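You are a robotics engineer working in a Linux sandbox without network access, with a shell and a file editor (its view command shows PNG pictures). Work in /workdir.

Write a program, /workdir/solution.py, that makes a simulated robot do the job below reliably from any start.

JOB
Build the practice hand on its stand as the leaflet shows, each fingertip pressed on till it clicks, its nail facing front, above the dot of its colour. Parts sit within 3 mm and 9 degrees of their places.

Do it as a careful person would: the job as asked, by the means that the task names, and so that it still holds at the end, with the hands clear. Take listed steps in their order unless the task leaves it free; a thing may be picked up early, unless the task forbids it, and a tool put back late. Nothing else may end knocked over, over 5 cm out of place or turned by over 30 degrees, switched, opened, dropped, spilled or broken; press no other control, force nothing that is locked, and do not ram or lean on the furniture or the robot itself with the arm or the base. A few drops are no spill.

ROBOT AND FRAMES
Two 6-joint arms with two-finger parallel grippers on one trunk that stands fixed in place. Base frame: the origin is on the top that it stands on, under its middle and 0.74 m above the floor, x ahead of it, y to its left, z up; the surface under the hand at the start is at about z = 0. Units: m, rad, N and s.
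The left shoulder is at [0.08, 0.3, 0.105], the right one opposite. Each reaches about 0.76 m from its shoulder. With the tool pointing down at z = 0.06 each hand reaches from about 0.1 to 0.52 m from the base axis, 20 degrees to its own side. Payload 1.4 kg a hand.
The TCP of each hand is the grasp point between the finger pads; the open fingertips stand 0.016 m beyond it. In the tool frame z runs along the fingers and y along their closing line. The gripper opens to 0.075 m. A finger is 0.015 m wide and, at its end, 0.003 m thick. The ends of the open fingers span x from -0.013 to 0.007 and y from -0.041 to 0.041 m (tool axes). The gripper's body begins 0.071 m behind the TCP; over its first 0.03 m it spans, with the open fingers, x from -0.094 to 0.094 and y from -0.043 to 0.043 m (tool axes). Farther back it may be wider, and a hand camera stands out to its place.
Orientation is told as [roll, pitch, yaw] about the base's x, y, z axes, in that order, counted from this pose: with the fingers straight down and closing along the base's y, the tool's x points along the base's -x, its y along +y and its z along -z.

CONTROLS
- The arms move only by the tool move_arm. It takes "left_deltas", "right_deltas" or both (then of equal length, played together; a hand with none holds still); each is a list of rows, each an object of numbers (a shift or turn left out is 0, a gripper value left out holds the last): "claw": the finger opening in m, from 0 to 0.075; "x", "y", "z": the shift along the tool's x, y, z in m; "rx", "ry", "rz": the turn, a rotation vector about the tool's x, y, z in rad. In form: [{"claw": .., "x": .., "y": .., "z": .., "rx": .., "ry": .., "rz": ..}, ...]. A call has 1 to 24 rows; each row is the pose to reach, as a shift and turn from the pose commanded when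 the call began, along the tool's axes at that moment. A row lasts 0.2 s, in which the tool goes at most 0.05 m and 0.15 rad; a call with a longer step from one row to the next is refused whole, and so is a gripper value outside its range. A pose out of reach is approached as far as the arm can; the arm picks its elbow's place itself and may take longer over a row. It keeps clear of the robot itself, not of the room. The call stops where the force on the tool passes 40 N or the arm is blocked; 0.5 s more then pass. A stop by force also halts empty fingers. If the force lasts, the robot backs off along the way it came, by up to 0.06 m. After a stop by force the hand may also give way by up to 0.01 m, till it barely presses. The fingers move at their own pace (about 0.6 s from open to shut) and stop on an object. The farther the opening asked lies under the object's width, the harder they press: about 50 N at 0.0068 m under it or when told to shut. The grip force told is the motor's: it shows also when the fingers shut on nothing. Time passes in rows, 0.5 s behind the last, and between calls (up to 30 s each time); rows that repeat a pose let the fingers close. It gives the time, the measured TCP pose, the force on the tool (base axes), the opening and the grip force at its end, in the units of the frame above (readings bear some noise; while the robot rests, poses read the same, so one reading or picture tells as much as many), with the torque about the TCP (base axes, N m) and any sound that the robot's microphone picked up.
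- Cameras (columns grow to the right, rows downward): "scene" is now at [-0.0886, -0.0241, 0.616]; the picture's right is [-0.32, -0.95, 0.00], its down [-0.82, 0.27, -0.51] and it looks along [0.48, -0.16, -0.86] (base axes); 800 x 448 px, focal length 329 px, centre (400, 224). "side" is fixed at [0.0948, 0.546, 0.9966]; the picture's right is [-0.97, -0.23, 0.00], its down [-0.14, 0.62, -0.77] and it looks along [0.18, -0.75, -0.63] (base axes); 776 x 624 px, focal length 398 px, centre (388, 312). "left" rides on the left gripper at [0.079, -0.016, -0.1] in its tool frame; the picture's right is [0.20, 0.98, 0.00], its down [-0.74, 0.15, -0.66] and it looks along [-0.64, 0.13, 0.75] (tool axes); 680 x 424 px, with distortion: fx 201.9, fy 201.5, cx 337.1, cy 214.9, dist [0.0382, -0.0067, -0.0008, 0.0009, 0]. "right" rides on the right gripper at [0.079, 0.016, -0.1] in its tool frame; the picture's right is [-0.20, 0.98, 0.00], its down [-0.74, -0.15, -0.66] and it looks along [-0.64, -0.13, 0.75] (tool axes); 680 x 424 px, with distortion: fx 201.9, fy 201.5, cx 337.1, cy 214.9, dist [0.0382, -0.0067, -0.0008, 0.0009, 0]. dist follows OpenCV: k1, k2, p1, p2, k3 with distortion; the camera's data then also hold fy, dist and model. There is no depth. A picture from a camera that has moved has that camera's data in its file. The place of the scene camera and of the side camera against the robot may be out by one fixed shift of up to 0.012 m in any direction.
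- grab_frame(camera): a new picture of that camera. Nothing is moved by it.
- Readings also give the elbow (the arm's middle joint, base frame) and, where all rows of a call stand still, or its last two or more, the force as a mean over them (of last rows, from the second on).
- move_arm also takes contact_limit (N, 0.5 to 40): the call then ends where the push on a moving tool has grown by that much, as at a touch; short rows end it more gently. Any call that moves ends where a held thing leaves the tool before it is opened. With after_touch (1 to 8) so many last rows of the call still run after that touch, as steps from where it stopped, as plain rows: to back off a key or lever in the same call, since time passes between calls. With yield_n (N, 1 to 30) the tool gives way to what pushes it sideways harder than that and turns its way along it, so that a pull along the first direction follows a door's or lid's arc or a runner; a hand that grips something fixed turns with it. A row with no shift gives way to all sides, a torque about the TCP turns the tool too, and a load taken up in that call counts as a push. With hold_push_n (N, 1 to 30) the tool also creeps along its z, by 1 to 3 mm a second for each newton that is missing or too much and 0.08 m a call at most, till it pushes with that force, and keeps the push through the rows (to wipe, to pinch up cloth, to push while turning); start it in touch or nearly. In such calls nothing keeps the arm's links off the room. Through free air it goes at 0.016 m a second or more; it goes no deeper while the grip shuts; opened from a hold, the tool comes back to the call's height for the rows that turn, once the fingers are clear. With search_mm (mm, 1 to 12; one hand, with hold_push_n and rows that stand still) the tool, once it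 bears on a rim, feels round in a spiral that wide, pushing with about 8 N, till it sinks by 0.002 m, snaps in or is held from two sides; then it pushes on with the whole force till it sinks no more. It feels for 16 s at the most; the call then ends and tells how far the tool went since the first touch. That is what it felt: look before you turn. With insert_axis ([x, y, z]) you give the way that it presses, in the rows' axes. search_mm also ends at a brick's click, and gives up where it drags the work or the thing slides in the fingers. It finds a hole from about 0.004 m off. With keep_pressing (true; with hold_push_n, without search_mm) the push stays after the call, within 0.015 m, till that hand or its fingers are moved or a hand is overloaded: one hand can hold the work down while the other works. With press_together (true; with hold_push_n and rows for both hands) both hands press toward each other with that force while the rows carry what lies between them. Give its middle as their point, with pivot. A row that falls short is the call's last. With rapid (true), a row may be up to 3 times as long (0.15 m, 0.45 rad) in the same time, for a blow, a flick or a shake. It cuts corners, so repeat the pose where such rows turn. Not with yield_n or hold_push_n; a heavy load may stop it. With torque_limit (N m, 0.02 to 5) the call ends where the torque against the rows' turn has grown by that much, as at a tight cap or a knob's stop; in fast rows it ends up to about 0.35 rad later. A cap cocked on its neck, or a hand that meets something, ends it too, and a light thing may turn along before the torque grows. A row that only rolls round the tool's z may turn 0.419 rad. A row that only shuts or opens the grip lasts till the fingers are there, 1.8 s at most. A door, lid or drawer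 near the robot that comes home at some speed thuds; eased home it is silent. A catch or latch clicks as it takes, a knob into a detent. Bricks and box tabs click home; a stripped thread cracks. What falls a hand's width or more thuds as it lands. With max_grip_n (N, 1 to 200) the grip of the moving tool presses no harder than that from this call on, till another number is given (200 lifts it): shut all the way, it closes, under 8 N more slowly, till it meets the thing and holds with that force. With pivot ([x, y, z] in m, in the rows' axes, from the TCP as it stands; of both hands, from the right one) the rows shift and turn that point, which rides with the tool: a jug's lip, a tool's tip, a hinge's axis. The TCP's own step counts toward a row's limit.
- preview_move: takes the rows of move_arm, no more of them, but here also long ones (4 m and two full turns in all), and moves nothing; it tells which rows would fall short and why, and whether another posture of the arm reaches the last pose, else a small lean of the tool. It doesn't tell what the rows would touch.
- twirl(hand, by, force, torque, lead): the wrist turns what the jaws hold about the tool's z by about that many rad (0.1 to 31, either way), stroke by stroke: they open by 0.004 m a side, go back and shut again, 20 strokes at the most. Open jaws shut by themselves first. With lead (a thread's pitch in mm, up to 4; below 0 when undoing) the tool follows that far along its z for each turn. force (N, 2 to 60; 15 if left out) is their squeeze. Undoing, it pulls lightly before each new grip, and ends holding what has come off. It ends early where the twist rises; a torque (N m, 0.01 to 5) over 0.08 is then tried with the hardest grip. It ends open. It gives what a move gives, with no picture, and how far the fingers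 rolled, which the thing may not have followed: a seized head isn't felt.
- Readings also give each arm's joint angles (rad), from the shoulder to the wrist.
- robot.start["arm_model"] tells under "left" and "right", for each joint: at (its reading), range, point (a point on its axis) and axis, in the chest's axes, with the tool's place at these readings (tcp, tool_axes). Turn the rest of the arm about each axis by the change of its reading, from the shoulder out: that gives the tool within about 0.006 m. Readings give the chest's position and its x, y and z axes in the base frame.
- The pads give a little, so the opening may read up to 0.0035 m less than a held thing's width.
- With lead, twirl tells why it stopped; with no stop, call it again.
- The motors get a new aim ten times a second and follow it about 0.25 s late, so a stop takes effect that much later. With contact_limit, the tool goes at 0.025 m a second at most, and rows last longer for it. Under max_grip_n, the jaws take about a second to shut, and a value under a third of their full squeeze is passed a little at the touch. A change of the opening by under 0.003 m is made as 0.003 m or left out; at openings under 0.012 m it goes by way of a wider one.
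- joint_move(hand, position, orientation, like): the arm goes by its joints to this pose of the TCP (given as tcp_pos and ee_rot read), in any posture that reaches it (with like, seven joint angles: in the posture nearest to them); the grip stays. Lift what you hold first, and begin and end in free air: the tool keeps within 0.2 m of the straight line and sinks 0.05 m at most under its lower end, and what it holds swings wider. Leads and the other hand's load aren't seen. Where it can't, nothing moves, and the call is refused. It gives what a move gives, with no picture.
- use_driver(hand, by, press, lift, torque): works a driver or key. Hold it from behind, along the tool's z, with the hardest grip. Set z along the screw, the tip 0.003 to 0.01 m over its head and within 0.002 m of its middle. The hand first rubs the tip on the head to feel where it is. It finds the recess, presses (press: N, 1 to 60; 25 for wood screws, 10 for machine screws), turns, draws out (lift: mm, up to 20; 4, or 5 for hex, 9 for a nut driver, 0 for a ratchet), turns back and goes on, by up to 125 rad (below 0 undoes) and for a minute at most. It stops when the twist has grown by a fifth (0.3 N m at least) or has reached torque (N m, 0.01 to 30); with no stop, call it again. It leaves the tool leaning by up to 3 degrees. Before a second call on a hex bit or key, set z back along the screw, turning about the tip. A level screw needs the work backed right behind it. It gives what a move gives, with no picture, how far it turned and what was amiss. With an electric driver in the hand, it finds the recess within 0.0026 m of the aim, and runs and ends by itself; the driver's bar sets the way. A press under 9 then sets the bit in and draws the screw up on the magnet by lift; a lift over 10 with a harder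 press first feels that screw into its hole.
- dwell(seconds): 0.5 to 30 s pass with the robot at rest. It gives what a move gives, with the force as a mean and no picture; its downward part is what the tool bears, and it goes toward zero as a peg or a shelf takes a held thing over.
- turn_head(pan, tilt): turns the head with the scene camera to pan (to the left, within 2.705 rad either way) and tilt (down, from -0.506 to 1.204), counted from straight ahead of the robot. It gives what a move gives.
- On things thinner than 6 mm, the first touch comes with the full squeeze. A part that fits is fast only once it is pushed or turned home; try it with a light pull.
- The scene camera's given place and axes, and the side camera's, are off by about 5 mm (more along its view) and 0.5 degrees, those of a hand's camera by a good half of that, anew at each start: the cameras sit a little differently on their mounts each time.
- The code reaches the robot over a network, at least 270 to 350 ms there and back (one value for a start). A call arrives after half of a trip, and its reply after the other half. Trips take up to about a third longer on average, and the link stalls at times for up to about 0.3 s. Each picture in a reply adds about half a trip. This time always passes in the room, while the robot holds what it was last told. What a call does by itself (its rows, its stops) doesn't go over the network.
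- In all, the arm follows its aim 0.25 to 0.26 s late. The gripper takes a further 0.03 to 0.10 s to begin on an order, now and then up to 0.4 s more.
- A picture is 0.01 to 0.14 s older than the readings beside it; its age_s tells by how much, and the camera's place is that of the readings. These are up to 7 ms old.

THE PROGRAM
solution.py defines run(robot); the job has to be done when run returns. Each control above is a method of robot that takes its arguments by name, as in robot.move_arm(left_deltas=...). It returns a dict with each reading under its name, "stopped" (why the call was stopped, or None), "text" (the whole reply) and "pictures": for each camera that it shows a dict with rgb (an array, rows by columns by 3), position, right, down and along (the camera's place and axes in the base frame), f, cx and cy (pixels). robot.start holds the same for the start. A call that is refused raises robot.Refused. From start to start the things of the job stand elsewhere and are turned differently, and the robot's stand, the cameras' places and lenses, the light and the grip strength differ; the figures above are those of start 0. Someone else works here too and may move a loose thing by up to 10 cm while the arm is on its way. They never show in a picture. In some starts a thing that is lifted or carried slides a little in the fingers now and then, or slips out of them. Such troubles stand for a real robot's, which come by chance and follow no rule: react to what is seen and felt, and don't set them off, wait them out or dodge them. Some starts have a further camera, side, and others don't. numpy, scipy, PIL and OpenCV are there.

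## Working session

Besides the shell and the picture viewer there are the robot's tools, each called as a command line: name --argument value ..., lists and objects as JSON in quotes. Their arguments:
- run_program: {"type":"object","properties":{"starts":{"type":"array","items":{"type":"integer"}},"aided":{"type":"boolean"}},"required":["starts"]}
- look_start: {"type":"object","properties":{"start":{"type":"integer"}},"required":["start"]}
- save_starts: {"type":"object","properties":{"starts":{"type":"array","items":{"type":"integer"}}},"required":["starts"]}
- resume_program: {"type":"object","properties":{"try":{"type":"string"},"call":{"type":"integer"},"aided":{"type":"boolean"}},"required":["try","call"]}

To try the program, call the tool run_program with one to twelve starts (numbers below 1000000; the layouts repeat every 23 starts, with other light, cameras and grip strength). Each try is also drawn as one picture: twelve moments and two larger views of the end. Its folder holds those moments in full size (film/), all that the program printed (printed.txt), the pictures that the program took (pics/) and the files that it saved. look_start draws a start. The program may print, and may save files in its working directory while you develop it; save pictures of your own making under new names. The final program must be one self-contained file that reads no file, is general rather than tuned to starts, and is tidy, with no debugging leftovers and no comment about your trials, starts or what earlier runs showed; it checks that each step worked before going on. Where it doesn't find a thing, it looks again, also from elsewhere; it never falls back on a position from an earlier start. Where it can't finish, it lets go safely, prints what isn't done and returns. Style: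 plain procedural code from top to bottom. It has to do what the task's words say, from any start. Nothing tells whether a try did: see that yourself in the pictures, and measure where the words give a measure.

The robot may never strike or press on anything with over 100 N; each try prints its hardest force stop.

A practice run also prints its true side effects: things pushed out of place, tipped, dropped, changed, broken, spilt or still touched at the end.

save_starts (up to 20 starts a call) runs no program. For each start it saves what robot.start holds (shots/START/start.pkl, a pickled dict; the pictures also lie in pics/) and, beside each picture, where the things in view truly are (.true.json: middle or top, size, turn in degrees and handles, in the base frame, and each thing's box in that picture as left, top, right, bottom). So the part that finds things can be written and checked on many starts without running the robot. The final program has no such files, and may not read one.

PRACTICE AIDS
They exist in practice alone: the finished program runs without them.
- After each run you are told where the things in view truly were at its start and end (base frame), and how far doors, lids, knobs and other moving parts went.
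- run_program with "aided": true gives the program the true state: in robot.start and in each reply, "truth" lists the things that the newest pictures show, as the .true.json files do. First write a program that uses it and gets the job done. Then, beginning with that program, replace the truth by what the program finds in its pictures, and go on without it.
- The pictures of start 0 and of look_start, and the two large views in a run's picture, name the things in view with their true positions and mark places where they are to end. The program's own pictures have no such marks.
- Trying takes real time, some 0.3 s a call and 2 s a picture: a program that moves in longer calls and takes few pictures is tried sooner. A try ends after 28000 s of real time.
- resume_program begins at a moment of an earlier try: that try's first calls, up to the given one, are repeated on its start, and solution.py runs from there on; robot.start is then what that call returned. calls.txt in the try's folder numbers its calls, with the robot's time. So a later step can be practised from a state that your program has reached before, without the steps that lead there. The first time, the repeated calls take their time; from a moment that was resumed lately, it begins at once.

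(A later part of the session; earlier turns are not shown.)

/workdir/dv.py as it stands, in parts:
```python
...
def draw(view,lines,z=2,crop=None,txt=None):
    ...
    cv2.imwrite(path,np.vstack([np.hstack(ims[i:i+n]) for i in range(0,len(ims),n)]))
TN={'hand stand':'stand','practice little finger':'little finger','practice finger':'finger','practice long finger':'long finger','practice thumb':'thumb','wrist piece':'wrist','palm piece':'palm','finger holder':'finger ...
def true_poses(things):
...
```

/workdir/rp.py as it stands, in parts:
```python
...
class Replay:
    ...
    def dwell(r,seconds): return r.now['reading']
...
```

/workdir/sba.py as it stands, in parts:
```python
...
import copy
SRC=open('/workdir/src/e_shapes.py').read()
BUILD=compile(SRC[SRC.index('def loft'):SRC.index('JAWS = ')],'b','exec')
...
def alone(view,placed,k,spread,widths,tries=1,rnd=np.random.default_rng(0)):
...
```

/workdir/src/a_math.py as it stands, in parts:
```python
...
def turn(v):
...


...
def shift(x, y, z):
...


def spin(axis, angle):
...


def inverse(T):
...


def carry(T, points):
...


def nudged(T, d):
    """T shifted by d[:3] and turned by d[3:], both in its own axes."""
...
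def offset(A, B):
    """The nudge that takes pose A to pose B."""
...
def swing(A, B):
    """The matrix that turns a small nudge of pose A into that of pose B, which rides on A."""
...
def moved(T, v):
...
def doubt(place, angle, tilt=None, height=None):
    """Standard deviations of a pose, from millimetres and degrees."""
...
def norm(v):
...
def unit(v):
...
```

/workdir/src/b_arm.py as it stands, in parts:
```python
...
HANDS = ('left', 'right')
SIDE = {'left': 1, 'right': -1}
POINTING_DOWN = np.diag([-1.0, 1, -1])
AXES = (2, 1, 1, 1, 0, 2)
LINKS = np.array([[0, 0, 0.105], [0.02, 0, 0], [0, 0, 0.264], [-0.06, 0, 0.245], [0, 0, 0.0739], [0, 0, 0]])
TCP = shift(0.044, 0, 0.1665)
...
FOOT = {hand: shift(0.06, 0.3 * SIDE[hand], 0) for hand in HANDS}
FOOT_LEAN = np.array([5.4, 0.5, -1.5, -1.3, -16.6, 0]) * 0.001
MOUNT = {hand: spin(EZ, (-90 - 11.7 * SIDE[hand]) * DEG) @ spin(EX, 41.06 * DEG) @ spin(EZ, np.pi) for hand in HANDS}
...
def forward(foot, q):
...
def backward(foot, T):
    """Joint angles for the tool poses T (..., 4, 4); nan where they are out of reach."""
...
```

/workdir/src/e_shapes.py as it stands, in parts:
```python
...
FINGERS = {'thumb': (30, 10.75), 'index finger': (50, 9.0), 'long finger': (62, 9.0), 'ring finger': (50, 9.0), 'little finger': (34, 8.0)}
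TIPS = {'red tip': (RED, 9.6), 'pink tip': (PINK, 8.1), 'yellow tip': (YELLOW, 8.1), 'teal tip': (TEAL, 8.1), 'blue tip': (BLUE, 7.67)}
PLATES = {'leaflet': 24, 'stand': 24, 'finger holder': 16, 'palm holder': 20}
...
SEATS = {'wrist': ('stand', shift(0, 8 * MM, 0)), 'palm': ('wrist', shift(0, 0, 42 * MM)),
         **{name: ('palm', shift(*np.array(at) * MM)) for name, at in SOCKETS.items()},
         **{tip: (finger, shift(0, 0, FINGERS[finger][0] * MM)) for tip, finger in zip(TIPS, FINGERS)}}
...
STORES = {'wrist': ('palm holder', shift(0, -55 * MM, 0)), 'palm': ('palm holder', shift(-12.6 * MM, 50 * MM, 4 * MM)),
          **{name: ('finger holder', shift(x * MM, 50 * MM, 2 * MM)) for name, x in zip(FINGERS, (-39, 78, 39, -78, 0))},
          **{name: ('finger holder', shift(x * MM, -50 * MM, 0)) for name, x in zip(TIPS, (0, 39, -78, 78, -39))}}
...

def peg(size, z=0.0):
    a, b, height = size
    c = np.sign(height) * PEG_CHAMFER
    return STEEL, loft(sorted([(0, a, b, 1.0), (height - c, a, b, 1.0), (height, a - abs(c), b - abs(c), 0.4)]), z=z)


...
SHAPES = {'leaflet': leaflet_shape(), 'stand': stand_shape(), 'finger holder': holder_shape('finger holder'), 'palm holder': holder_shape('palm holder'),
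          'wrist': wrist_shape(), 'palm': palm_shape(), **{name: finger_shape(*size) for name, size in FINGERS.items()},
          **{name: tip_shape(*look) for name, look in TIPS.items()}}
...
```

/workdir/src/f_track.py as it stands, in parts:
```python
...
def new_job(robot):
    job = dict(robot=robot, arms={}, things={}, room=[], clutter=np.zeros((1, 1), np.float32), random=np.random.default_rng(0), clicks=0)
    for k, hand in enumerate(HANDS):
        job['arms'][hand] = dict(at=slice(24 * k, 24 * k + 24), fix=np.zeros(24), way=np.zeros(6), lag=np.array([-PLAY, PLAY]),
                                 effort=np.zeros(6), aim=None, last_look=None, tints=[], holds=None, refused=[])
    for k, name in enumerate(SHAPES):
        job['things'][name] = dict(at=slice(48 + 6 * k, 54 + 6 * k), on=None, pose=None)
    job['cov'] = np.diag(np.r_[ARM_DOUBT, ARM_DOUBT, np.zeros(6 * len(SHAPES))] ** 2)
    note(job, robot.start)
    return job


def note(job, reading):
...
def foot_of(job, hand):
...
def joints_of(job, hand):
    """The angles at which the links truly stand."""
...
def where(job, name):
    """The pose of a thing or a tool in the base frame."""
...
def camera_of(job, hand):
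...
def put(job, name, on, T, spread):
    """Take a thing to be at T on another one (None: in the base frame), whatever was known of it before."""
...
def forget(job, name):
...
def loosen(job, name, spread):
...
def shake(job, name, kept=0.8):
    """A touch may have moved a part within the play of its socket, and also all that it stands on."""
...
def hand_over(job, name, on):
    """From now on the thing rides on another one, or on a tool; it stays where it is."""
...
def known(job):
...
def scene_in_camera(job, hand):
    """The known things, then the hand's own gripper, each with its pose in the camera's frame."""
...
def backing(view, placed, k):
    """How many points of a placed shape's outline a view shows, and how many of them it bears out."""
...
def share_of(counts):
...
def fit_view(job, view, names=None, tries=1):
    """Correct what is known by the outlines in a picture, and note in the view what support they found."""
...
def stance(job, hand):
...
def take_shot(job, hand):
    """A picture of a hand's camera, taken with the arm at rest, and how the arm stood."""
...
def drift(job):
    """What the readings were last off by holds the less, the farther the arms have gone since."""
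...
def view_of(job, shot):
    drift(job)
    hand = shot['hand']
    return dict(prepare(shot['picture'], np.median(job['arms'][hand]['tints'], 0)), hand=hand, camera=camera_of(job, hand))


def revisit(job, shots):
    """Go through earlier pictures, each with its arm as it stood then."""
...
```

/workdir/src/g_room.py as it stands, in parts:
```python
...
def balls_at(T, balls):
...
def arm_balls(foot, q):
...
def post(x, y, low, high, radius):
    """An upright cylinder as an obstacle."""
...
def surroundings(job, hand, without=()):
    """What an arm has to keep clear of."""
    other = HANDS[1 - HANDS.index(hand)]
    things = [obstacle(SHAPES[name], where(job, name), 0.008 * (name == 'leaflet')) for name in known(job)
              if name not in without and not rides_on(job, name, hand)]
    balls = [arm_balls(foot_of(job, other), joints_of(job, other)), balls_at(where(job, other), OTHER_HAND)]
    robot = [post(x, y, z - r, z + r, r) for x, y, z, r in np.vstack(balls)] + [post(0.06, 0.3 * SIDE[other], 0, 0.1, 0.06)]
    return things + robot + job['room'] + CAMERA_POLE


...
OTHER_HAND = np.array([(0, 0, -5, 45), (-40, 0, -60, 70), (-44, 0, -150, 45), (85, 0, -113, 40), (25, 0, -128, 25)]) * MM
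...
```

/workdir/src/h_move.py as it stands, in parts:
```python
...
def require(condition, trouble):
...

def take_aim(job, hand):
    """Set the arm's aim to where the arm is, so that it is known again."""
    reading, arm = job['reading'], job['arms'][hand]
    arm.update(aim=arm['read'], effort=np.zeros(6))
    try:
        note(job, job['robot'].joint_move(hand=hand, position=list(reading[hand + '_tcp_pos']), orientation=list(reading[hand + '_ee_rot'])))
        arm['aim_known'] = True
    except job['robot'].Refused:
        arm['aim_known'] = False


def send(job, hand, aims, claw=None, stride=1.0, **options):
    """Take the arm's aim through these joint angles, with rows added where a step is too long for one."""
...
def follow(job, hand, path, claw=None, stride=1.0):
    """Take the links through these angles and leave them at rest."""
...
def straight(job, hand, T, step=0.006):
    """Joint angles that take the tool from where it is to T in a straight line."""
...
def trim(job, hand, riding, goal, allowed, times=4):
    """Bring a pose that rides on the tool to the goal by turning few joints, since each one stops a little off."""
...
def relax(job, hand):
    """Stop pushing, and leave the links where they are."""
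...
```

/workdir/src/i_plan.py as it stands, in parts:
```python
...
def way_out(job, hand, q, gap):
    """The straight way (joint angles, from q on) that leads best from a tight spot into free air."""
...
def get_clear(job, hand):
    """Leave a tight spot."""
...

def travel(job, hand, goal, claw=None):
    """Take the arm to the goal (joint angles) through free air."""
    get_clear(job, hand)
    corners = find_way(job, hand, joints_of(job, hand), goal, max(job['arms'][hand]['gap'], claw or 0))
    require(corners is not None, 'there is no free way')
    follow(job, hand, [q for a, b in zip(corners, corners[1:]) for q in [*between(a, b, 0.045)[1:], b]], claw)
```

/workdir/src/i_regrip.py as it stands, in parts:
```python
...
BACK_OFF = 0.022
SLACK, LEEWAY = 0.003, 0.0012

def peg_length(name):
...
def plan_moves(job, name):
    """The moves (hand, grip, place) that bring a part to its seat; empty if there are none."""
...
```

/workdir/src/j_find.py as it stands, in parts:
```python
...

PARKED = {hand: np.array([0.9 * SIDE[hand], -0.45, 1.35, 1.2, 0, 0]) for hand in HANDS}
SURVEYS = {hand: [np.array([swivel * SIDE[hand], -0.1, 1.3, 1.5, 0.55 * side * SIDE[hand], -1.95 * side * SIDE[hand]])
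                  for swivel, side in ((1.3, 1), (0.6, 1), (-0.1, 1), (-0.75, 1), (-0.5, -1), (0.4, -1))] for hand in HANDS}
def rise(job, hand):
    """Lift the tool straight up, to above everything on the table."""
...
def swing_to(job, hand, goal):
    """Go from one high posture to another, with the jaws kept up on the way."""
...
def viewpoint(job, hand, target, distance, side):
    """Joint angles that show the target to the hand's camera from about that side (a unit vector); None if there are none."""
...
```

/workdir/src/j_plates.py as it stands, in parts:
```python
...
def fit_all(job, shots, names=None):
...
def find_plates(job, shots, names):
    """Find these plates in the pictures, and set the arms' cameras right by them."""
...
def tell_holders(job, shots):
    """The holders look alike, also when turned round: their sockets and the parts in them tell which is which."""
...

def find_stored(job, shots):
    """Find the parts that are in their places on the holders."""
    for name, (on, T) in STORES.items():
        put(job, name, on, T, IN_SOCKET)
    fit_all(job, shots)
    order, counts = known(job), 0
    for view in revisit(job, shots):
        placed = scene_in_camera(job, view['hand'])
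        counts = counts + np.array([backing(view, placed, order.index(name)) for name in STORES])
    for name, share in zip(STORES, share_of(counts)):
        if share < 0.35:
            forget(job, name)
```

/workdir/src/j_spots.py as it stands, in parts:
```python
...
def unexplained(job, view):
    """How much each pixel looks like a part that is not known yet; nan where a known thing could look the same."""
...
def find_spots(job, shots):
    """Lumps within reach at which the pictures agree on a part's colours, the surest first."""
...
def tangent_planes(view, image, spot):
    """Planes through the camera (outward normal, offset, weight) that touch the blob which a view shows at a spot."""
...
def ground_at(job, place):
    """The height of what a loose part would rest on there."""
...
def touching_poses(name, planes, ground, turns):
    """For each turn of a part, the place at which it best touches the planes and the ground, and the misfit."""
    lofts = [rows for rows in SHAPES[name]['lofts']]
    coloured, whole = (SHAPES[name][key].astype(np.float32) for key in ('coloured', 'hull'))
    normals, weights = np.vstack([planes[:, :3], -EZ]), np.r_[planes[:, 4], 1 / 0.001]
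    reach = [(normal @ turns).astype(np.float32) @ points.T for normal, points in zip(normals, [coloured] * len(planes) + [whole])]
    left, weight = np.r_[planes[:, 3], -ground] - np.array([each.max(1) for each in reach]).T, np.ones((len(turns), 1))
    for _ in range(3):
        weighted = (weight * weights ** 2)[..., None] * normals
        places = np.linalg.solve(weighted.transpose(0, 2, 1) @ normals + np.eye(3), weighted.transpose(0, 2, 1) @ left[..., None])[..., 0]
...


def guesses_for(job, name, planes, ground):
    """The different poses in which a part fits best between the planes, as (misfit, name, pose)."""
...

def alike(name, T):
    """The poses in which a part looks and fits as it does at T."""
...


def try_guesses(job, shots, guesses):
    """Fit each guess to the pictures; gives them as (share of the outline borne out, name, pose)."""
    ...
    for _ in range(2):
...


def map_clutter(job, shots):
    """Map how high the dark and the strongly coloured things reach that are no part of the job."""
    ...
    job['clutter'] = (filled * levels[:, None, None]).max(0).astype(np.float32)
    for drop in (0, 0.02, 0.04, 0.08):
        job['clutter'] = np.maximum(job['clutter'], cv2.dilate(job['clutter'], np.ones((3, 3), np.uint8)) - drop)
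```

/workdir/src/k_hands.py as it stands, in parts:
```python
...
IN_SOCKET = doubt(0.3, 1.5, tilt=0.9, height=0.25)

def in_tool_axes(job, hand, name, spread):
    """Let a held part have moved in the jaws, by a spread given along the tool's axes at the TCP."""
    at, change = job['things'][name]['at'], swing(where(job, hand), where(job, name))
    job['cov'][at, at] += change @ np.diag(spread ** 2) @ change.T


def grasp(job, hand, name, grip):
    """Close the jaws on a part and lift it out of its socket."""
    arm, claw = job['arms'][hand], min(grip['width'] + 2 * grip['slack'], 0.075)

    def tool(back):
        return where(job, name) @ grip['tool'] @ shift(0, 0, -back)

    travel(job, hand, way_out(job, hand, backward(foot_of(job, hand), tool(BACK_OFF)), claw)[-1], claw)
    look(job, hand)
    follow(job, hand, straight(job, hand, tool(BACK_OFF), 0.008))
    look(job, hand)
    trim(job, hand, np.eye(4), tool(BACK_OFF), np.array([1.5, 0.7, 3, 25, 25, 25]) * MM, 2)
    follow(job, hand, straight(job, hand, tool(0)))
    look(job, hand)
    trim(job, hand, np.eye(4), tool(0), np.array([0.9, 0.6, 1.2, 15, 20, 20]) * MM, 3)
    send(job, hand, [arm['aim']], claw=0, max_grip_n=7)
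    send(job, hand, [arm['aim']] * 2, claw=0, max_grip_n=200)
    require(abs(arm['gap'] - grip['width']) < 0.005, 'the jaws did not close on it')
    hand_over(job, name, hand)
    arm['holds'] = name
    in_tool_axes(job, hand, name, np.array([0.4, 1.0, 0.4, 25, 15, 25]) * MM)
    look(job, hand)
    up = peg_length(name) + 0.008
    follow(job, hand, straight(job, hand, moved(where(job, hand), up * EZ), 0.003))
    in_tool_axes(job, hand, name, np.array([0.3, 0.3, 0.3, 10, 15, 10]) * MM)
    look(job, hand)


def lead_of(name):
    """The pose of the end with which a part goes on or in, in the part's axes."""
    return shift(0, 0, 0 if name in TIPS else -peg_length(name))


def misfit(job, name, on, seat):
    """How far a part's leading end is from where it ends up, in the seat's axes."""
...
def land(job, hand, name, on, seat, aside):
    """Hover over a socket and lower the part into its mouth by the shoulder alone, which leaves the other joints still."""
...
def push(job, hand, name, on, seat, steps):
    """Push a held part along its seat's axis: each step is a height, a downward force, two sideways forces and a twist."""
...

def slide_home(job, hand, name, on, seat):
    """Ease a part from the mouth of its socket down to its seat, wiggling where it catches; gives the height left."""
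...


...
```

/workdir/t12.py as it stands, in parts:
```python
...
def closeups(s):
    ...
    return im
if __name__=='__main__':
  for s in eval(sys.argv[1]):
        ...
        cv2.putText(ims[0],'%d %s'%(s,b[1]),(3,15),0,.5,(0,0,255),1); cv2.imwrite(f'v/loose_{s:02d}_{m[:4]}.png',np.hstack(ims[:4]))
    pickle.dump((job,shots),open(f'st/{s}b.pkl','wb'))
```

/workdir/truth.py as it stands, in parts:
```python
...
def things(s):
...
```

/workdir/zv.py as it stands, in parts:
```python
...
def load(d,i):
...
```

View /workdir/v/t.jpg

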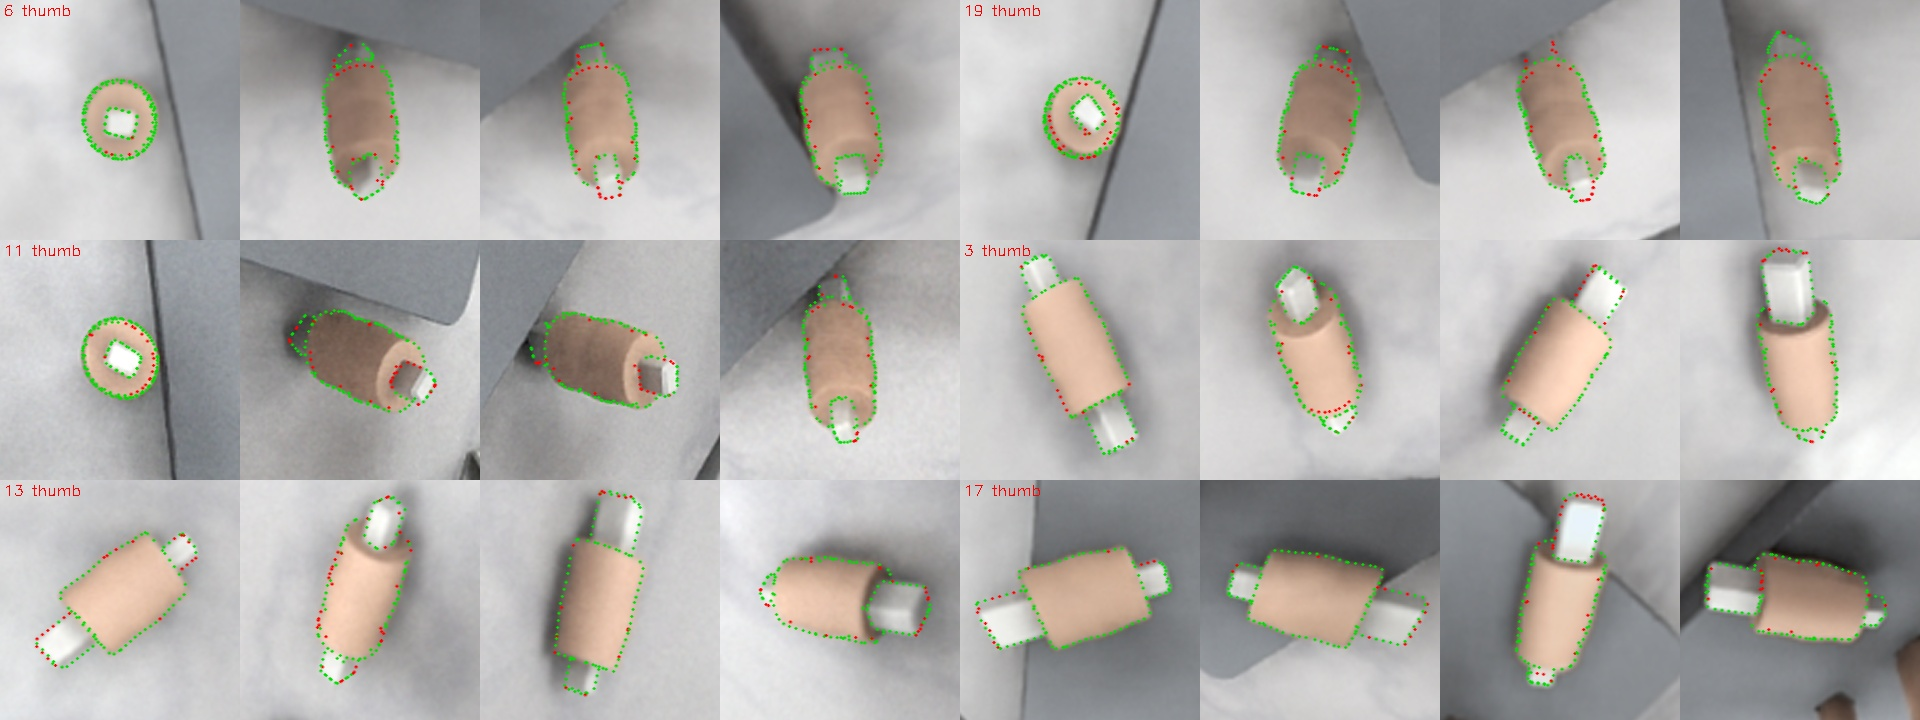

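```bash
cd /workdir; export OMP_NUM_THREADS=1 OPENBLAS_NUM_THREADS=1; cat > t19.py <<'E'
exec(open('/workdir/t12.py').read().split("if __name__")[0])
def scan(s):
    job,shots=pickle.load(open(f'st/{s}b.pkl','rb')); C=closeups(s)
    if 'thumb' not in C: return
    tr=[t for t in TR.things(s) if t['name']=='practice thumb'][0]; TP=true_poses(TR.things(s))
    T=where(job,'thumb'); Y=lambda T:np.arctan2(T[1,0],T[0,0])
    if tr['tilt']<5: T=T@spin(EZ,tr['yaw']*DEG+Y(where(job,'stand'))-Y(TP['stand'])-Y(T))
    A=np.arange(-90,90,6); forks=[dict(job,**deepcopy({k:job[k] for k in('arms','things','cov')})) for a in A]
    for f,a in zip(forks,A): put(f,'thumb',None,T@spin(EZ,a*DEG),doubt(1,.2,2))
    out=np.zeros((len(A),len(C['thumb']),2,2))
    for i,v in enumerate(revisit(job,C['thumb'])):
        for k,f in enumerate(forks):
            f['arms'][v['hand']].update(stance(job,v['hand'])); drift(f); fit_view(f,v,['thumb']); l=v['lines']['thumb']
            for j,m in enumerate((l['inner']==STEEL,l['inner']==SKIN)): out[k,i,j]=m.sum(),l['weight'][m].sum()
    sh=lambda o:o[...,1]/o[...,0]
    sm=lambda x:(np.roll(x,1)+2*x+np.roll(x,-1))/4
    print(s,'tilt',tr['tilt'],'steel',A[sm(sh(out[:,:,0].sum(1))).argmax()],'skin',A[sm(sh(out[:,:,1].sum(1))).argmax()],'all',A[sm(sh(out.sum((1,2)))).argmax()],'views',[int(A[sm(sh(out[:,i,0])).argmax()]) for i in range(out.shape[1])],''.join(' %d'%(100*x) for x in sh(out[:,:,0].sum(1))))
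for s in eval(sys.argv[1]): scan(s)
E
python t19.py '[0,2,4,6,7,8,9,10,1,3]' > o1 & python t19.py '[11,12,15,18,19,20,22,5,13,17]' > o2; wait; cat o1 o2
```

```text
0 tilt 0 steel 0 skin 0 all 0 views [0, 12, 6, 0]  25 23 26 25 27 28 28 29 28 31 32 34 36 40 42 46 45 42 39 35 31 30 30 30 30 31 28 27 27 28
2 tilt 0 steel 0 skin -6 all -6 views [-6, 0, 0, 12]  30 29 28 30 28 28 27 27 29 30 32 32 35 39 42 41 40 40 36 32 31 30 29 28 28 27 29 27 27 29
4 tilt 0 steel 0 skin -6 all 0 views [0, -6, 6, -6]  25 25 24 25 26 24 25 23 27 28 30 33 34 38 42 43 43 38 34 30 28 28 28 27 29 29 28 25 26 25
6 tilt 0 steel -6 skin -6 all -6 views [6, -6, -12, 6]  26 26 26 27 26 26 27 26 29 29 30 33 35 38 39 38 38 38 34 32 31 29 27 27 25 24 26 28 28 27
7 tilt 0 steel 6 skin 6 all 6 views [0, 12, 6, 0]  21 20 18 19 19 22 21 22 23 22 22 26 28 31 33 34 36 33 29 26 24 24 23 23 21 21 23 23 22 21
8 tilt 0 steel 6 skin 6 all 6 views [6, 0, 30, 36]  22 23 21 22 20 21 21 20 23 24 26 29 31 33 34 36 37 34 32 30 27 27 27 24 23 21 21 22 21 21
9 tilt 0 steel 0 skin 0 all 0 views [0, 0, 12, 0]  22 21 21 23 23 22 22 24 24 24 24 27 31 33 36 39 37 34 33 29 25 26 26 23 23 23 24 22 21 22
10 tilt 0 steel 0 skin 6 all 6 views [0, -6, -6, 0]  21 22 22 24 26 27 27 30 30 31 31 34 35 36 39 40 37 37 34 33 29 27 26 26 25 27 24 25 24 23
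1 tilt 89 steel 6 skin 0 all 0 views [6, 72, 84, 12]  27 27 27 27 29 28 26 25 25 26 26 26 28 29 31 32 32 32 30 29 28 29 28 27 28 27 28 27 27 28
3 tilt 89 steel -6 skin -60 all -6 views [-12, -6, -6, -6]  29 29 29 29 30 30 28 27 26 28 30 31 33 34 35 34 33 32 30 28 25 21 21 21 22 22 23 26 26 28
11 tilt 0 steel 0 skin 0 all 0 views [0, 0, 0, 0]  18 19 18 23 23 23 25 28 28 29 27 30 30 36 38 42 39 34 31 26 26 26 25 27 24 24 24 23 19 19
12 tilt 0 steel 0 skin 18 all 6 views [0, 6, 6]  28 28 28 31 31 29 27 28 30 30 33 32 36 42 44 45 45 44 38 34 32 31 30 30 28 29 30 30 28 27
15 tilt 0 steel 0 skin -18 all -6 views [0, -6, 6, 0]  23 23 24 27 27 27 27 26 23 22 26 28 32 38 42 41 41 34 31 28 28 27 28 28 25 24 25 23 22 23
18 tilt 0 steel 0 skin -12 all -6 views [0, 0, 0, 6]  24 23 21 23 23 23 24 25 26 25 25 30 31 37 38 41 40 35 30 27 25 22 23 23 23 22 22 23 23 21
19 tilt 0 steel 0 skin 12 all -6 views [0, 0, 0, -6]  26 26 25 25 27 24 26 27 29 32 32 34 35 38 40 41 38 37 33 34 29 27 29 26 27 26 25 27 26 27
20 tilt 0 steel 0 skin 6 all 6 views [0, 12, 0, 0]  22 25 26 26 28 27 25 25 27 27 31 32 35 39 42 45 43 41 34 30 31 30 26 30 27 28 27 26 24 26
22 tilt 0 steel 0 skin 12 all 6 views [0, 30, 0, 0]  14 15 17 17 18 17 18 18 18 18 18 21 25 29 32 33 32 29 25 23 21 20 18 19 19 18 17 15 17 17
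5 tilt 89 steel 0 skin 30 all -6 views [6, 0, 0, 6]  23 24 25 25 25 26 25 23 23 23 24 26 28 28 31 32 32 30 27 26 24 23 24 23 24 22 23 23 24 24
13 tilt 89 steel 0 skin 0 all 0 views [18, 0, -78, 0]  27 26 27 27 26 27 26 26 24 26 25 29 30 30 32 32 32 30 30 25 24 22 20 22 20 19 22 22 21 24
17 tilt 89 steel 72 skin -6 all -6 views [36, 60, 78, -78]  27 27 26 26 26 25 24 26 25 27 27 24 27 26 27 27 28 25 24 22 23 24 24 24 24 26 27 28 28 27
```

```bash
cd /workdir; export OMP_NUM_THREADS=1 OPENBLAS_NUM_THREADS=1; python - <<'E'
p='src/j_spots.py'; s=open(p).read()
a=s.index("def try_guesses"); b=s.index("def map_clutter")
s=s[:a]+'''def close_shots(job, target, sides):
    """Pictures of a target from these sides, by the hand that gets nearest."""
    def nearest(hand, side):
        tried = ((distance, viewpoint(job, hand, target, distance, side)) for distance in (0.12, 0.15, 0.18, 0.22, 0.27, 0.33, 0.4))
        return next((each for each in tried if each[1] is not None), (1, None))

    ways = {hand: [nearest(hand, side) for side in sides(unit((FOOT[hand][:3, 3] - target) * [1, 1, 0]))] for hand in HANDS}
    hand, shots = min(HANDS, key=lambda hand: sum(distance for distance, _ in ways[hand])), []
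    for _, q in ways[hand]:
        if q is not None and attempt(travel, job, hand, q):
            shots.append(take_shot(job, hand))
    return shots


def identify(job, spot, shots):
    """Find out which of the missing parts lies at a spot, and how."""
    planes = [np.zeros((0, 5))]
    for view in revisit(job, shots):
        fit_view(job, view, tries=3)
        planes.append(tangent_planes(view, unexplained(job, view), spot))
    planes = np.vstack(planes)
    if len(planes) < 20:
        return None
    guesses = [each for name in missing(job) for each in guesses_for(job, name, planes, ground_at(job, spot['middle']))]
    guesses.sort(key=lambda each: each[0])
    guesses = [(name, None, T) for misfit, name, T in guesses[:24] if misfit < 1.5 * guesses[0][0] + 0.1]
    shares, poses = try_guesses(job, shots, guesses, doubt(2.5, 9))
    if shares.max() < 0.42:
        return None
    name = guesses[shares.argmax()][0]
    put(job, name, None, poses[shares.argmax()], doubt(2, 3))
    return name


def missing(job):
    return [name for name in SEATS if name not in known(job)]


def find_loose(job, shots):
    """Have a close look at each lump of the parts' colours, till no part is missing."""
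    seen = []
    while missing(job) and len(seen) < 14:
        spots = find_spots(job, shots)
        fresh = [spot for spot in spots if all(norm(spot['middle'] - place) > 0.015 for place in seen)]
        if not fresh:
            break
        job['room'] = [post(*spot['middle'][:2], 0, 0.04 + spot['radius'], spot['radius']) for spot in spots if spot['share'] > 0.6]
        seen.append(fresh[0]['middle'])
        close = close_shots(job, seen[-1], lambda home: [EZ] + [unit(EZ + turn(EZ * angle) @ home) for angle in (1.2, 0, -1.2)])
        name = identify(job, fresh[0], close)
        if name in FINGERS:
            T = where(job, name)
            ends = [unit(end * T[:3, 2] + 0.45 * EZ) for end in (1, -1) if end * T[2, 2] > -0.5]
            find_roll(job, close + close_shots(job, T[:3, 3], lambda _: ends), name)
    job['room'] = []


'''+s[b:]
s=s.replace("    lofts = [rows for rows in SHAPES[name]['lofts']]\n","")
s=s.replace("for drop in (0, 0.02, 0.04, 0.08):","for drop in (0.01, 0.04, 0.08):")
a=s.index("def alike"); b=s.index("def close_shots")
alike=s[a:b]; s=s[:a]+s[b:]
open(p,'w').write(s)

p='src/e_shapes.py'; s=open(p).read()
s=s.replace("def peg(size",alike+"def peg(size")
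open(p,'w').write(s)

p='src/f_track.py'; s=open(p).read()
s+='''

def support(view, name):
    """The share of a thing's outline that a view bore out; 1 if too little of it shows to tell."""
    line = view['lines'].get(name)
    return 1.0 if line is None or len(line['uv']) < 25 else line['weight'].mean()


def try_guesses(job, shots, guesses, spread, colour=None):
    """Fit each guess (name, what it rides on, pose) to the pictures; gives the shares of outline borne out, and the poses."""
    forks = [dict(job, **deepcopy({key: job[key] for key in ('arms', 'things', 'cov')})) for _ in guesses]
    for fork, guess in zip(forks, guesses):
        put(fork, *guess, spread)
    for _ in range(2):
        counts = np.zeros((len(forks), 2))
        for view in revisit(job, shots):
            for fork, (name, _, _), count in zip(forks, guesses, counts):
                fork['arms'][view['hand']].update(stance(job, view['hand']))
                drift(fork)
                fit_view(fork, view, [name])
                for line in view['lines'].values():
                    weight = line['weight'] if colour is None else line['weight'][line['inner'] == colour]
                    count += len(weight), weight.sum()
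    return share_of(counts), [fork['things'][name]['pose'] for fork, (name, _, _) in zip(forks, guesses)]


def find_roll(job, shots, name):
    """A finger is nearly round, so its turn about itself is told by its steel ends alone."""
    thing, angles = job['things'][name], np.arange(-90, 90, 6) * DEG
    shares, _ = try_guesses(job, shots, [(name, thing['on'], thing['pose'] @ spin(EZ, angle)) for angle in angles], doubt(1, 0.2, tilt=2), STEEL)
    shares = ndimage.gaussian_filter1d(shares, 1.2, mode='wrap')
    peak = np.angle(np.exp(2j * angles) @ np.maximum(shares - 0.6 * shares.max() - 0.4 * shares.min(), 0) ** 2) / 2
    thing['pose'] = thing['pose'] @ spin(EZ, peak)


def search_near(job, shot, name, spread):
    """See whether a picture bears a thing out clearly better a little way from where it is taken to be."""
    thing = job['things'][name]
    nudges = job['random'].normal(size=(16, 6)) @ spread.T * (np.arange(16) > 0)[:, None]
    reach = 0.4 * norm(spread)
    shares, poses = try_guesses(job, [shot], [(name, thing['on'], nudged(thing['pose'], d)) for d in nudges], reach)
    if shares.max() > 1.2 * support(shot, name) + 0.08:
        thing['pose'] = poses[shares.argmax()]
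        loosen(job, name, reach / 2)
        return True
    return False
'''
open(p,'w').write(s)

p='src/h_move.py'; s=open(p).read()
s=s.replace('''def take_aim(''','''def attempt(step, *details):
    """Do a step, and tell whether it worked."""
    try:
        step(*details)
    except RuntimeError as trouble:
        print(f'Trouble in {step.__name__}: {trouble}.')
        return False
    return True


def take_aim(''')
open(p,'w').write(s)

p='src/g_room.py'; s=open(p).read()
s=s.replace('''    """What an arm has to keep clear of."""
    other = HANDS[1 - HANDS.index(hand)]
''','''    """What an arm has to keep clear of; the other one is parked while it works."""
    other, foot = OTHER[hand], foot_of(job, OTHER[hand])
''')
s=s.replace("balls = [arm_balls(foot_of(job, other), joints_of(job, other)), balls_at(where(job, other), OTHER_HAND)]","balls = [arm_balls(foot, PARKED[other]), balls_at(forward(foot, PARKED[other]), OTHER_HAND)]")
open(p,'w').write(s)
p='src/b_arm.py'; s=open(p).read()
s=s.replace("SIDE = {'left': 1, 'right': -1}\n","SIDE = {'left': 1, 'right': -1}\nOTHER = {'left': 'right', 'right': 'left'}\n")
s=s.replace("FOOT_LEAN =","PARKED = {hand: np.array([0.9 * SIDE[hand], -0.45, 1.35, 1.2, 0, 0]) for hand in HANDS}\nFOOT_LEAN =")
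open(p,'w').write(s)
p='src/j_find.py'; s=open(p).read()
s=s.replace("PARKED = {hand: np.array([0.9 * SIDE[hand], -0.45, 1.35, 1.2, 0, 0]) for hand in HANDS}\n","")
open(p,'w').write(s)

p='src/i_plan.py'; s=open(p).read()
s=s.replace('''def travel(job, hand, goal, claw=None):
    """Take the arm to the goal (joint angles) through free air."""
    get_clear(job, hand)
''','''def is_parked(job, hand):
    return abs(joints_of(job, hand) - PARKED[hand]).max() < 0.15


def park(job, hand):
    if not is_parked(job, hand):
        go_to(job, hand, PARKED[hand])


def travel(job, hand, goal, claw=None):
    park(job, OTHER[hand])
    go_to(job, hand, goal, claw)


def go_to(job, hand, goal, claw=None):
    """Take the arm to the goal (joint angles) through free air."""
    get_clear(job, hand)
''')
open(p,'w').write(s)

p='src/j_plates.py'; s=open(p).read()
a=s.index("def find_stored")
s=s[:a]+'''def find_in_place(job, shots):
    """Find the parts that are still in their places on the holders, and those that have been put on the hand."""
    places = {name: SEATS[name] if name in job['placed'] else STORES[name] for name in SEATS}
    for name, (on, T) in places.items():
        put(job, name, on, T, IN_SOCKET)
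    fit_all(job, shots)
    order, counts = known(job), 0
    for view in revisit(job, shots):
        placed = scene_in_camera(job, view['hand'])
        counts = counts + np.array([backing(view, placed, order.index(name)) for name in places])
    for name, share in zip(places, share_of(counts)):
        if share < 0.25 or places[name][0] not in known(job):
            forget(job, name)
            job['placed'].discard(name)
            job['done'].discard(name)
'''
open(p,'w').write(s)
p='src/f_track.py'; s=open(p).read()
s=s.replace("clicks=0)","clicks=0,\n               placed=set(), done=set())")
open(p,'w').write(s)
E
python - <<'E'
p='/workdir/src/k_hands.py'; s=open(p).read()
a=s.index("def in_tool_axes"); b=s.index("def lead_of")
s=s[:a]+'''def in_tool_axes(job, hand, name, spread):
    """Let a held part have moved in the jaws, by a spread given along the tool's axes at the TCP."""
    at, change = job['things'][name]['at'], swing(where(job, hand), where(job, name))
    job['cov'][at, at] += change @ np.diag(spread ** 2) @ change.T


def make_sure(job, hand, name):
    """Look, and make sure that a thing is where it is taken to be, or at least near by."""
    view = look(job, hand)
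    thing, root = job['things'][name], name
    if thing['on'] == hand:
        require(job['arms'][hand]['gap'] > 0.008, f'the {name} has left the jaws')
        spread = swing(where(job, hand), where(job, name)) * np.array([3, 0.1, 3, 10, 150, 10]) * MM
    else:
        while job['things'][root]['seat'] is not None and job['things'][root]['on'] is not None:
            root = job['things'][root]['on']
        spread = np.diag(doubt(5, 3, 0.05, 0.1)) if root in PLATES else np.diag(doubt(3, 12))
    if support(view, root) < 0.45 and search_near(job, view, root, spread):
        view = look(job, hand)
    require(thing['on'] == hand or min(support(view, root), support(view, name) + 0.1) > 0.25, f'the {name} is not where it was')


def grasp(job, hand, name, grip):
    """Close the jaws on a part."""
    arm, claw = job['arms'][hand], min(grip['width'] + 2 * SLACK, 0.075)

    def tool(back):
        return where(job, name) @ grip['tool'] @ shift(0, 0, -back)

    travel(job, hand, way_out(job, hand, backward(foot_of(job, hand), tool(BACK_OFF)), claw)[-1], claw)
    make_sure(job, hand, name)
    follow(job, hand, straight(job, hand, tool(BACK_OFF), 0.008))
    make_sure(job, hand, name)
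    trim(job, hand, np.eye(4), tool(BACK_OFF), np.array([1.5, 0.7, 3, 25, 25, 25]) * MM, 2)
    follow(job, hand, straight(job, hand, tool(0)))
    look(job, hand)
    trim(job, hand, np.eye(4), tool(0), np.array([0.9, 0.6, 1.2, 15, 20, 20]) * MM, 3)
    send(job, hand, [arm['aim']], claw=0, max_grip_n=7)
    send(job, hand, [arm['aim']] * 2, claw=0, max_grip_n=200)
    if abs(arm['gap'] - grip['width']) > 0.005:
        back_away(job, hand, claw)
        require(False, f'the jaws did not close on the {name}')
    hand_over(job, name, hand)
    arm['holds'] = name
    in_tool_axes(job, hand, name, np.array([0.4, 1.0, 0.4, 25, 15, 25]) * MM)
    look(job, hand)


def lift(job, hand, name):
    follow(job, hand, straight(job, hand, moved(where(job, hand), (peg_length(name) + 0.008) * EZ), 0.003))
    in_tool_axes(job, hand, name, np.array([0.3, 0.3, 0.3, 10, 15, 10]) * MM)
    make_sure(job, hand, name)


def back_away(job, hand, claw):
    """Open the jaws and draw back."""
    arm = job['arms'][hand]
    relax(job, hand)
    send(job, hand, [arm['aim']] * 2, claw=claw)
    follow(job, hand, straight(job, hand, where(job, hand) @ shift(0, 0, -BACK_OFF), 0.005))


def carry_over(job, hand, name, on, seat, height):
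    """Bring the held part to this height over a place."""
    def tool():
        return shift(0, 0, height) @ where(job, on) @ seat @ inverse(job['things'][name]['pose'])

    travel(job, hand, way_out(job, hand, backward(foot_of(job, hand), tool()), job['arms'][hand]['gap'])[-1])
    in_tool_axes(job, hand, name, np.array([0.2, 0.1, 0.2, 4, 6, 4]) * MM)
    make_sure(job, hand, on)
    make_sure(job, hand, name)
    follow(job, hand, straight(job, hand, tool()))


def set_down(job, hand, name, on, seat):
    """Stand or lay the held part on a holder's top."""
    carry_over(job, hand, name, on, seat, 0.005)
    look(job, hand)
    trim(job, hand, job['things'][name]['pose'], shift(0, 0, 0.003) @ where(job, on) @ seat, np.array([2, 2, 2, 25, 25, 25]) * MM)
    height = carry(inverse(where(job, on)) @ where(job, name), SHAPES[name]['hull'])[:, 2].min()
    follow(job, hand, straight(job, hand, shift(0, 0, -height - 0.0015) @ where(job, hand), 0.002))


'''+s[b:]
a=s.index("def slide_home")
s=s[:a]+'''def slide_home(job, hand, name, on, seat, enough):
    """Ease a part from the mouth of its socket down towards its seat, wiggling where it catches; gives the height left."""
    now, wiggles = misfit(job, name, on, seat), [1.5, 2.5, 3.5, 5]
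    while now[2] > enough and norm(now[:2]) < 0.004:
        before, low = now[2], max(now[2] - 0.005, -0.002)
        now = push(job, hand, name, on, seat, [((before + low) / 2, 1, 0, 0, 0)] + [(low, 2, 0, 0, 0)] * 2)
        if now[2] > max(enough, before - 0.0012):
            if not wiggles:
                break
            force, low = wiggles.pop(0), now[2] - 0.003
            rounds = np.repeat([0, 180, 90, 270, 45, 225, 135, 315], 2) * DEG
            now = push(job, hand, name, on, seat, [(low, 3, force * np.cos(t), force * np.sin(t), 0.1 * force * np.sin(2 * t + 1)) for t in rounds] + [(low, 3, 0, 0, 0)] * 2)
    return now[2]


def insert(job, hand, name, on, seat):
    """Put the held part into its socket, or a tip over its stud."""
    depth, enough = peg_length(name), 0.006 if name in TIPS else 0.0012
    carry_over(job, hand, name, on, seat, depth + 0.006)
    for k, twist in enumerate((0, 0, 5, -5, 0, 10, -10, 3, -3, 15, -15, 0)):
        turned = seat @ spin(EZ, twist * DEG)
        aside = 0.0004 * np.sqrt(max(k - 1, 0)) * np.array([np.cos(2.4 * k), np.sin(2.4 * k)])
        land(job, hand, name, on, turned, aside)
        if misfit(job, name, on, turned)[2] < depth - 0.0015 and slide_home(job, hand, name, on, turned, enough) < enough:
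            return
        relax(job, hand)
        shake(job, on)
        follow(job, hand, straight(job, hand, where(job, on) @ turned @ shift(0, 0, depth + 0.005) @ inverse(job['things'][name]['pose'])))
        make_sure(job, hand, name)
    require(False, f'the {name} does not go in')


def press(job, hand, name):
    """Press a tip on till it clicks."""
    on, seat = SEATS[name]
    clicks = job['clicks']
    for force in range(6, 29, 3):
        push(job, hand, name, on, seat, [(misfit(job, name, on, seat)[2] - 0.002, force, 0, 0, 0)] * 3)
        if job['clicks'] > clicks:
            return True
    return False


def let_go(job, hand, name, place, grip):
    """Leave the held part at its place."""
    arm, on = job['arms'][hand], place['on']
    if place['socket']:
        put(job, name, on, SEATS[name][1] if place['final'] else place['seat'], IN_SOCKET)
        shake(job, on)
    else:
        hand_over(job, name, on)
        job['things'][name]['pose'] = moved(job['things'][name]['pose'], -carry(job['things'][name]['pose'], SHAPES[name]['hull'])[:, 2].min() * EZ)
        loosen(job, name, doubt(1.5, 4))
    arm['holds'] = None
    back_away(job, hand, max(grip['width'], arm['gap'] + 0.0007) + 2 * (LEEWAY if place['final'] else SLACK))
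    make_sure(job, hand, name)
'''
open(p,'w').write(s)
p='/workdir/src/i_regrip.py'; s=open(p).read()
s=s.replace("SLACK, LEEWAY = 0.003, 0.0012","SLACK, LEEWAY = 0.003, 0.0014")
open(p,'w').write(s)
p='/workdir/src/f_track.py'; s=open(p).read()
s=s.replace("hand=hand, camera=camera_of(job, hand))","hand=hand, shot=shot, camera=camera_of(job, hand))")
s=s.replace("def search_near(job, shot, name, spread):","def search_near(job, view, name, spread):").replace("try_guesses(job, [shot], [(name, thing['on'], nudged","try_guesses(job, [view['shot']], [(name, thing['on'], nudged").replace("1.2 * support(shot, name)","1.2 * support(view, name)")
open(p,'w').write(s)
E
cat > src/m_run.py <<'E'


# ---------------------------------------------------------------- the job

STEPS = (['wrist'], ['palm'], ['thumb', 'little finger', 'ring finger', 'index finger', 'long finger'],
         ['red tip', 'blue tip', 'teal tip', 'pink tip', 'yellow tip'])


def survey(job):
    """Look over the whole table and find everything anew."""
    aside = np.eye(6)[0] * 0.15 * np.sin(2.4 * job['surveys'])
    job['surveys'] += 1
    shots = []
    for hand in HANDS:
        for q in SURVEYS[hand]:
            swing_to(job, hand, q + aside)
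            shots.append(take_shot(job, hand))
        swing_to(job, hand, PARKED[hand])
    for name in known(job):
        forget(job, name)
    find_plates(job, shots, list(PLATES))
    require(set(PLATES) <= set(known(job)), 'the leaflet, the stand or a holder is not seen')
    tell_holders(job, shots)
    find_in_place(job, shots)
    map_clutter(job, shots)
    find_loose(job, shots)
    require(not missing(job), 'the ' + ', '.join(missing(job)) + ' cannot be found')


def move_part(job, hand, name, grip, place):
    """Take a part and put it at a place."""
    grasp(job, hand, name, grip)
    lift(job, hand, name)
    (insert if place['socket'] else set_down)(job, hand, name, place['on'], place['seat'])
    if place['final']:
        job['placed'].add(name)
        if name not in TIPS or press(job, hand, name):
            job['done'].add(name)
    let_go(job, hand, name, place, grip)


def build(job):
    """Do what is left of the leaflet's steps."""
    for step in STEPS:
        while not job['done'].issuperset(step):
            plans = ((name, plan_moves(job, name)) for name in step if name not in job['done'])
            name, moves = next((each for each in plans if each[1]), (None, None))
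            require(moves, 'there is no way to take the next part')
            move_part(job, moves[0][0], name, *moves[0][1:])


def get_ready(job):
    for hand in HANDS:
        take_aim(job, hand)
        rise(job, hand)
        swing_to(job, hand, PARKED[hand])
E
sed -i 's/placed=set(), done=set())/placed=set(), done=set(), surveys=0)/' src/f_track.py
cat > xl.py <<'E'
"experiment helpers: logging wrappers"
import sys; sys.path.insert(0,'/workdir')
exec(open('/workdir/dv.py').read())
import truth as TR
NV=[0]; CALLS=[0]; T0=time.process_time()
class Spy:
    def __init__(s,r): s.r=r; s.start=r.start; s.Refused=r.Refused; s.lastpic=None; s.truth=None
    def __getattr__(s,k):
        f=getattr(s.r,k)
        def g(**a):
            CALLS[0]+=1; r=f(**a)
            if k=='grab_frame': s.lastpic=r['pictures'][a['camera']]; s.truth=r.get('truth')
            else:
                extra=[l for l in r['text'].split('\n') if l and not l.startswith(('left_','right_','chest','clock','head','right joints allow','left joints allow'))]
                if extra or r['stopped']: print('   ! call',CALLS[0],k,r['stopped'],extra)
            return r
        return g
def state(job): return deepcopy({k:v for k,v in job.items() if k not in('robot','reading')})
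def mm(v): return ' '.join('%.1f'%(x*1e3) for x in v)
def short(n): return n[:3]+n[5:6].strip()
def jpg(p): return dict(p,rgb=cv2.imencode('.png',p['rgb'])[1])
_look=look
def look(job,hand,names=None,tries=1,tag=''):
    before={n:inverse(camera_of(job,hand))@where(job,n) for n in known(job)}; pre=state(job)
    v=_look(job,hand,names,tries); NV[0]+=1; os.makedirs('views',exist_ok=True)
    held=job['arms'][hand]['holds']; f=sys._getframe(1)
    tag=tag or (f.f_back.f_code.co_name+'?' if f.f_code.co_name=='make_sure' else f.f_code.co_name)
    print('  look',NV[0],tag,' '.join('%s %.0f'%(short(n),100*x['support']) for n,x in v['lines'].items() if len(x['uv'])>25),'' if held is None else '| '+mm(offset(before[held],inverse(v['camera'])@where(job,held))))
    cv2.imwrite('views/%03d.jpg'%NV[0],draw(v,v['lines'],3,(200,70,280,220),'%d %s'%(NV[0],tag)))
    pickle.dump(dict(pic=jpg(job['robot'].lastpic),state=state(job),pre=pre,hand=hand,tag=tag),open('views/%03d.pkl'%NV[0],'wb'))
    return v
def checkpoint(job,name,**more):
    pickle.dump((state(job),more),open(f'cp_{name}.pkl','wb')); print('CHECKPOINT',name,'call',CALLS[0])
def resume(robot,path):
    job,more=pickle.load(open(path,'rb')); job['robot']=Spy(robot); note(job,robot.start if 'right_tcp_pos' in robot.start else robot.dwell(seconds=.5)); return job,more
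def desc(G): return 't%.0f p%.0f'%(np.degrees(np.arctan2((-G[2,0]),-G[2,2])),np.degrees(np.arctan2(-G[0,1],G[1,1])))
def pdesc(p): return 'SEAT' if p['final'] else p['on'][:1]+('sock' if p['socket'] else 'up' if p['seat'][2,2]>.9 else 'lie')
def F(job,h):
    r=job['reading']; return np.array(r.get(h+'_mean force',r[h+'_wrist_force']))
def FT(job,h): return 'F '+' '.join('%.0f'%x for x in F(job,h))+' gap %.1f'%(job['arms'][h]['gap']*1e3)
def start_of(robot): return int(os.getcwd().split('start')[-1])
def wrap(name,after):
    f=globals()[name]
    def g(*a,**k):
        c=CALLS[0]; r=f(*a,**k); after(r,CALLS[0]-c,*a,**k); return r
    g.__name__=name; globals()[name]=g
def cpu(): return 'cpu %.0f call %d'%(time.process_time()-T0,CALLS[0])
wrap('trim',lambda r,c,job,h,rid,goal,*a:print('    trim',c,mm(offset(goal,where(job,h)@rid))))
wrap('land',lambda r,c,job,h,n,on,S,aside:print('   land',mm(aside),':',mm(misfit(job,n,on,S)-np.eye(6)[2]*peg_length(n)),FT(job,h)))
wrap('push',lambda r,c,job,h,n,on,S,st:print('   push','wiggle %g'%st[0][2] if len(st)>8 else '%.1f %gN'%(st[-1][0]*1e3,st[-1][1]),':',mm(r),FT(job,h)))
wrap('let_go',lambda r,c,job,h,n,pl,g:print('RESULT',n,pdesc(pl),n in job['done'],mm(offset(SEATS[n][1] if pl['final'] else pl['seat'],job['things'][n]['pose'])),cpu()))
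wrap('plan_moves',lambda P,c,job,n:print('PLAN',n,' > '.join(h[0].upper()+' '+desc(g['tool'])+' '+pdesc(p) for h,g,p in P)+' %.1f'%P[0][2]['total'] if P else 'NONE',cpu()))
wrap('identify',lambda n,c,job,spot,shots:print('IDENT',n,spot['middle'],len(shots),'' if n is None else 'tilt %.0f'%(np.arccos(where(job,n)[2,2])/DEG),cpu()))
wrap('search_near',lambda r,c,job,v,n,sp:print('   search',n,r))
wrap('find_in_place',lambda r,c,job,shots:print('SURVEY missing',missing(job),cpu()))
wrap('grasp',lambda r,c,job,h,n,g:print('   grasped',FT(job,h),'of %.1f'%(g['width']*1e3)))
def logged(main):
    def run(robot):
        out=sys.stdout; sys.stdout=open('log.txt','w',buffering=1)
        try: main(robot)
        except Exception:
            import traceback; traceback.print_exc(file=sys.stdout)
        print('END',cpu()); sys.stdout=out
    return run
E
cat > solution.py <<'E'
exec(open('/workdir/xl.py').read())
_mp=move_part
def move_part(job,hand,name,grip,place):
    if name in TIPS and not job.get('cp'): job['cp']=1; checkpoint(job,'tips')
    _mp(job,hand,name,grip,place)
@logged
def run(robot):
    job=new_job(Spy(robot)); get_ready(job); survey(job); checkpoint(job,'survey'); build(job)
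E
python -c "exec(open('/workdir/xl.py').read())"
```

```text
(no output)
```

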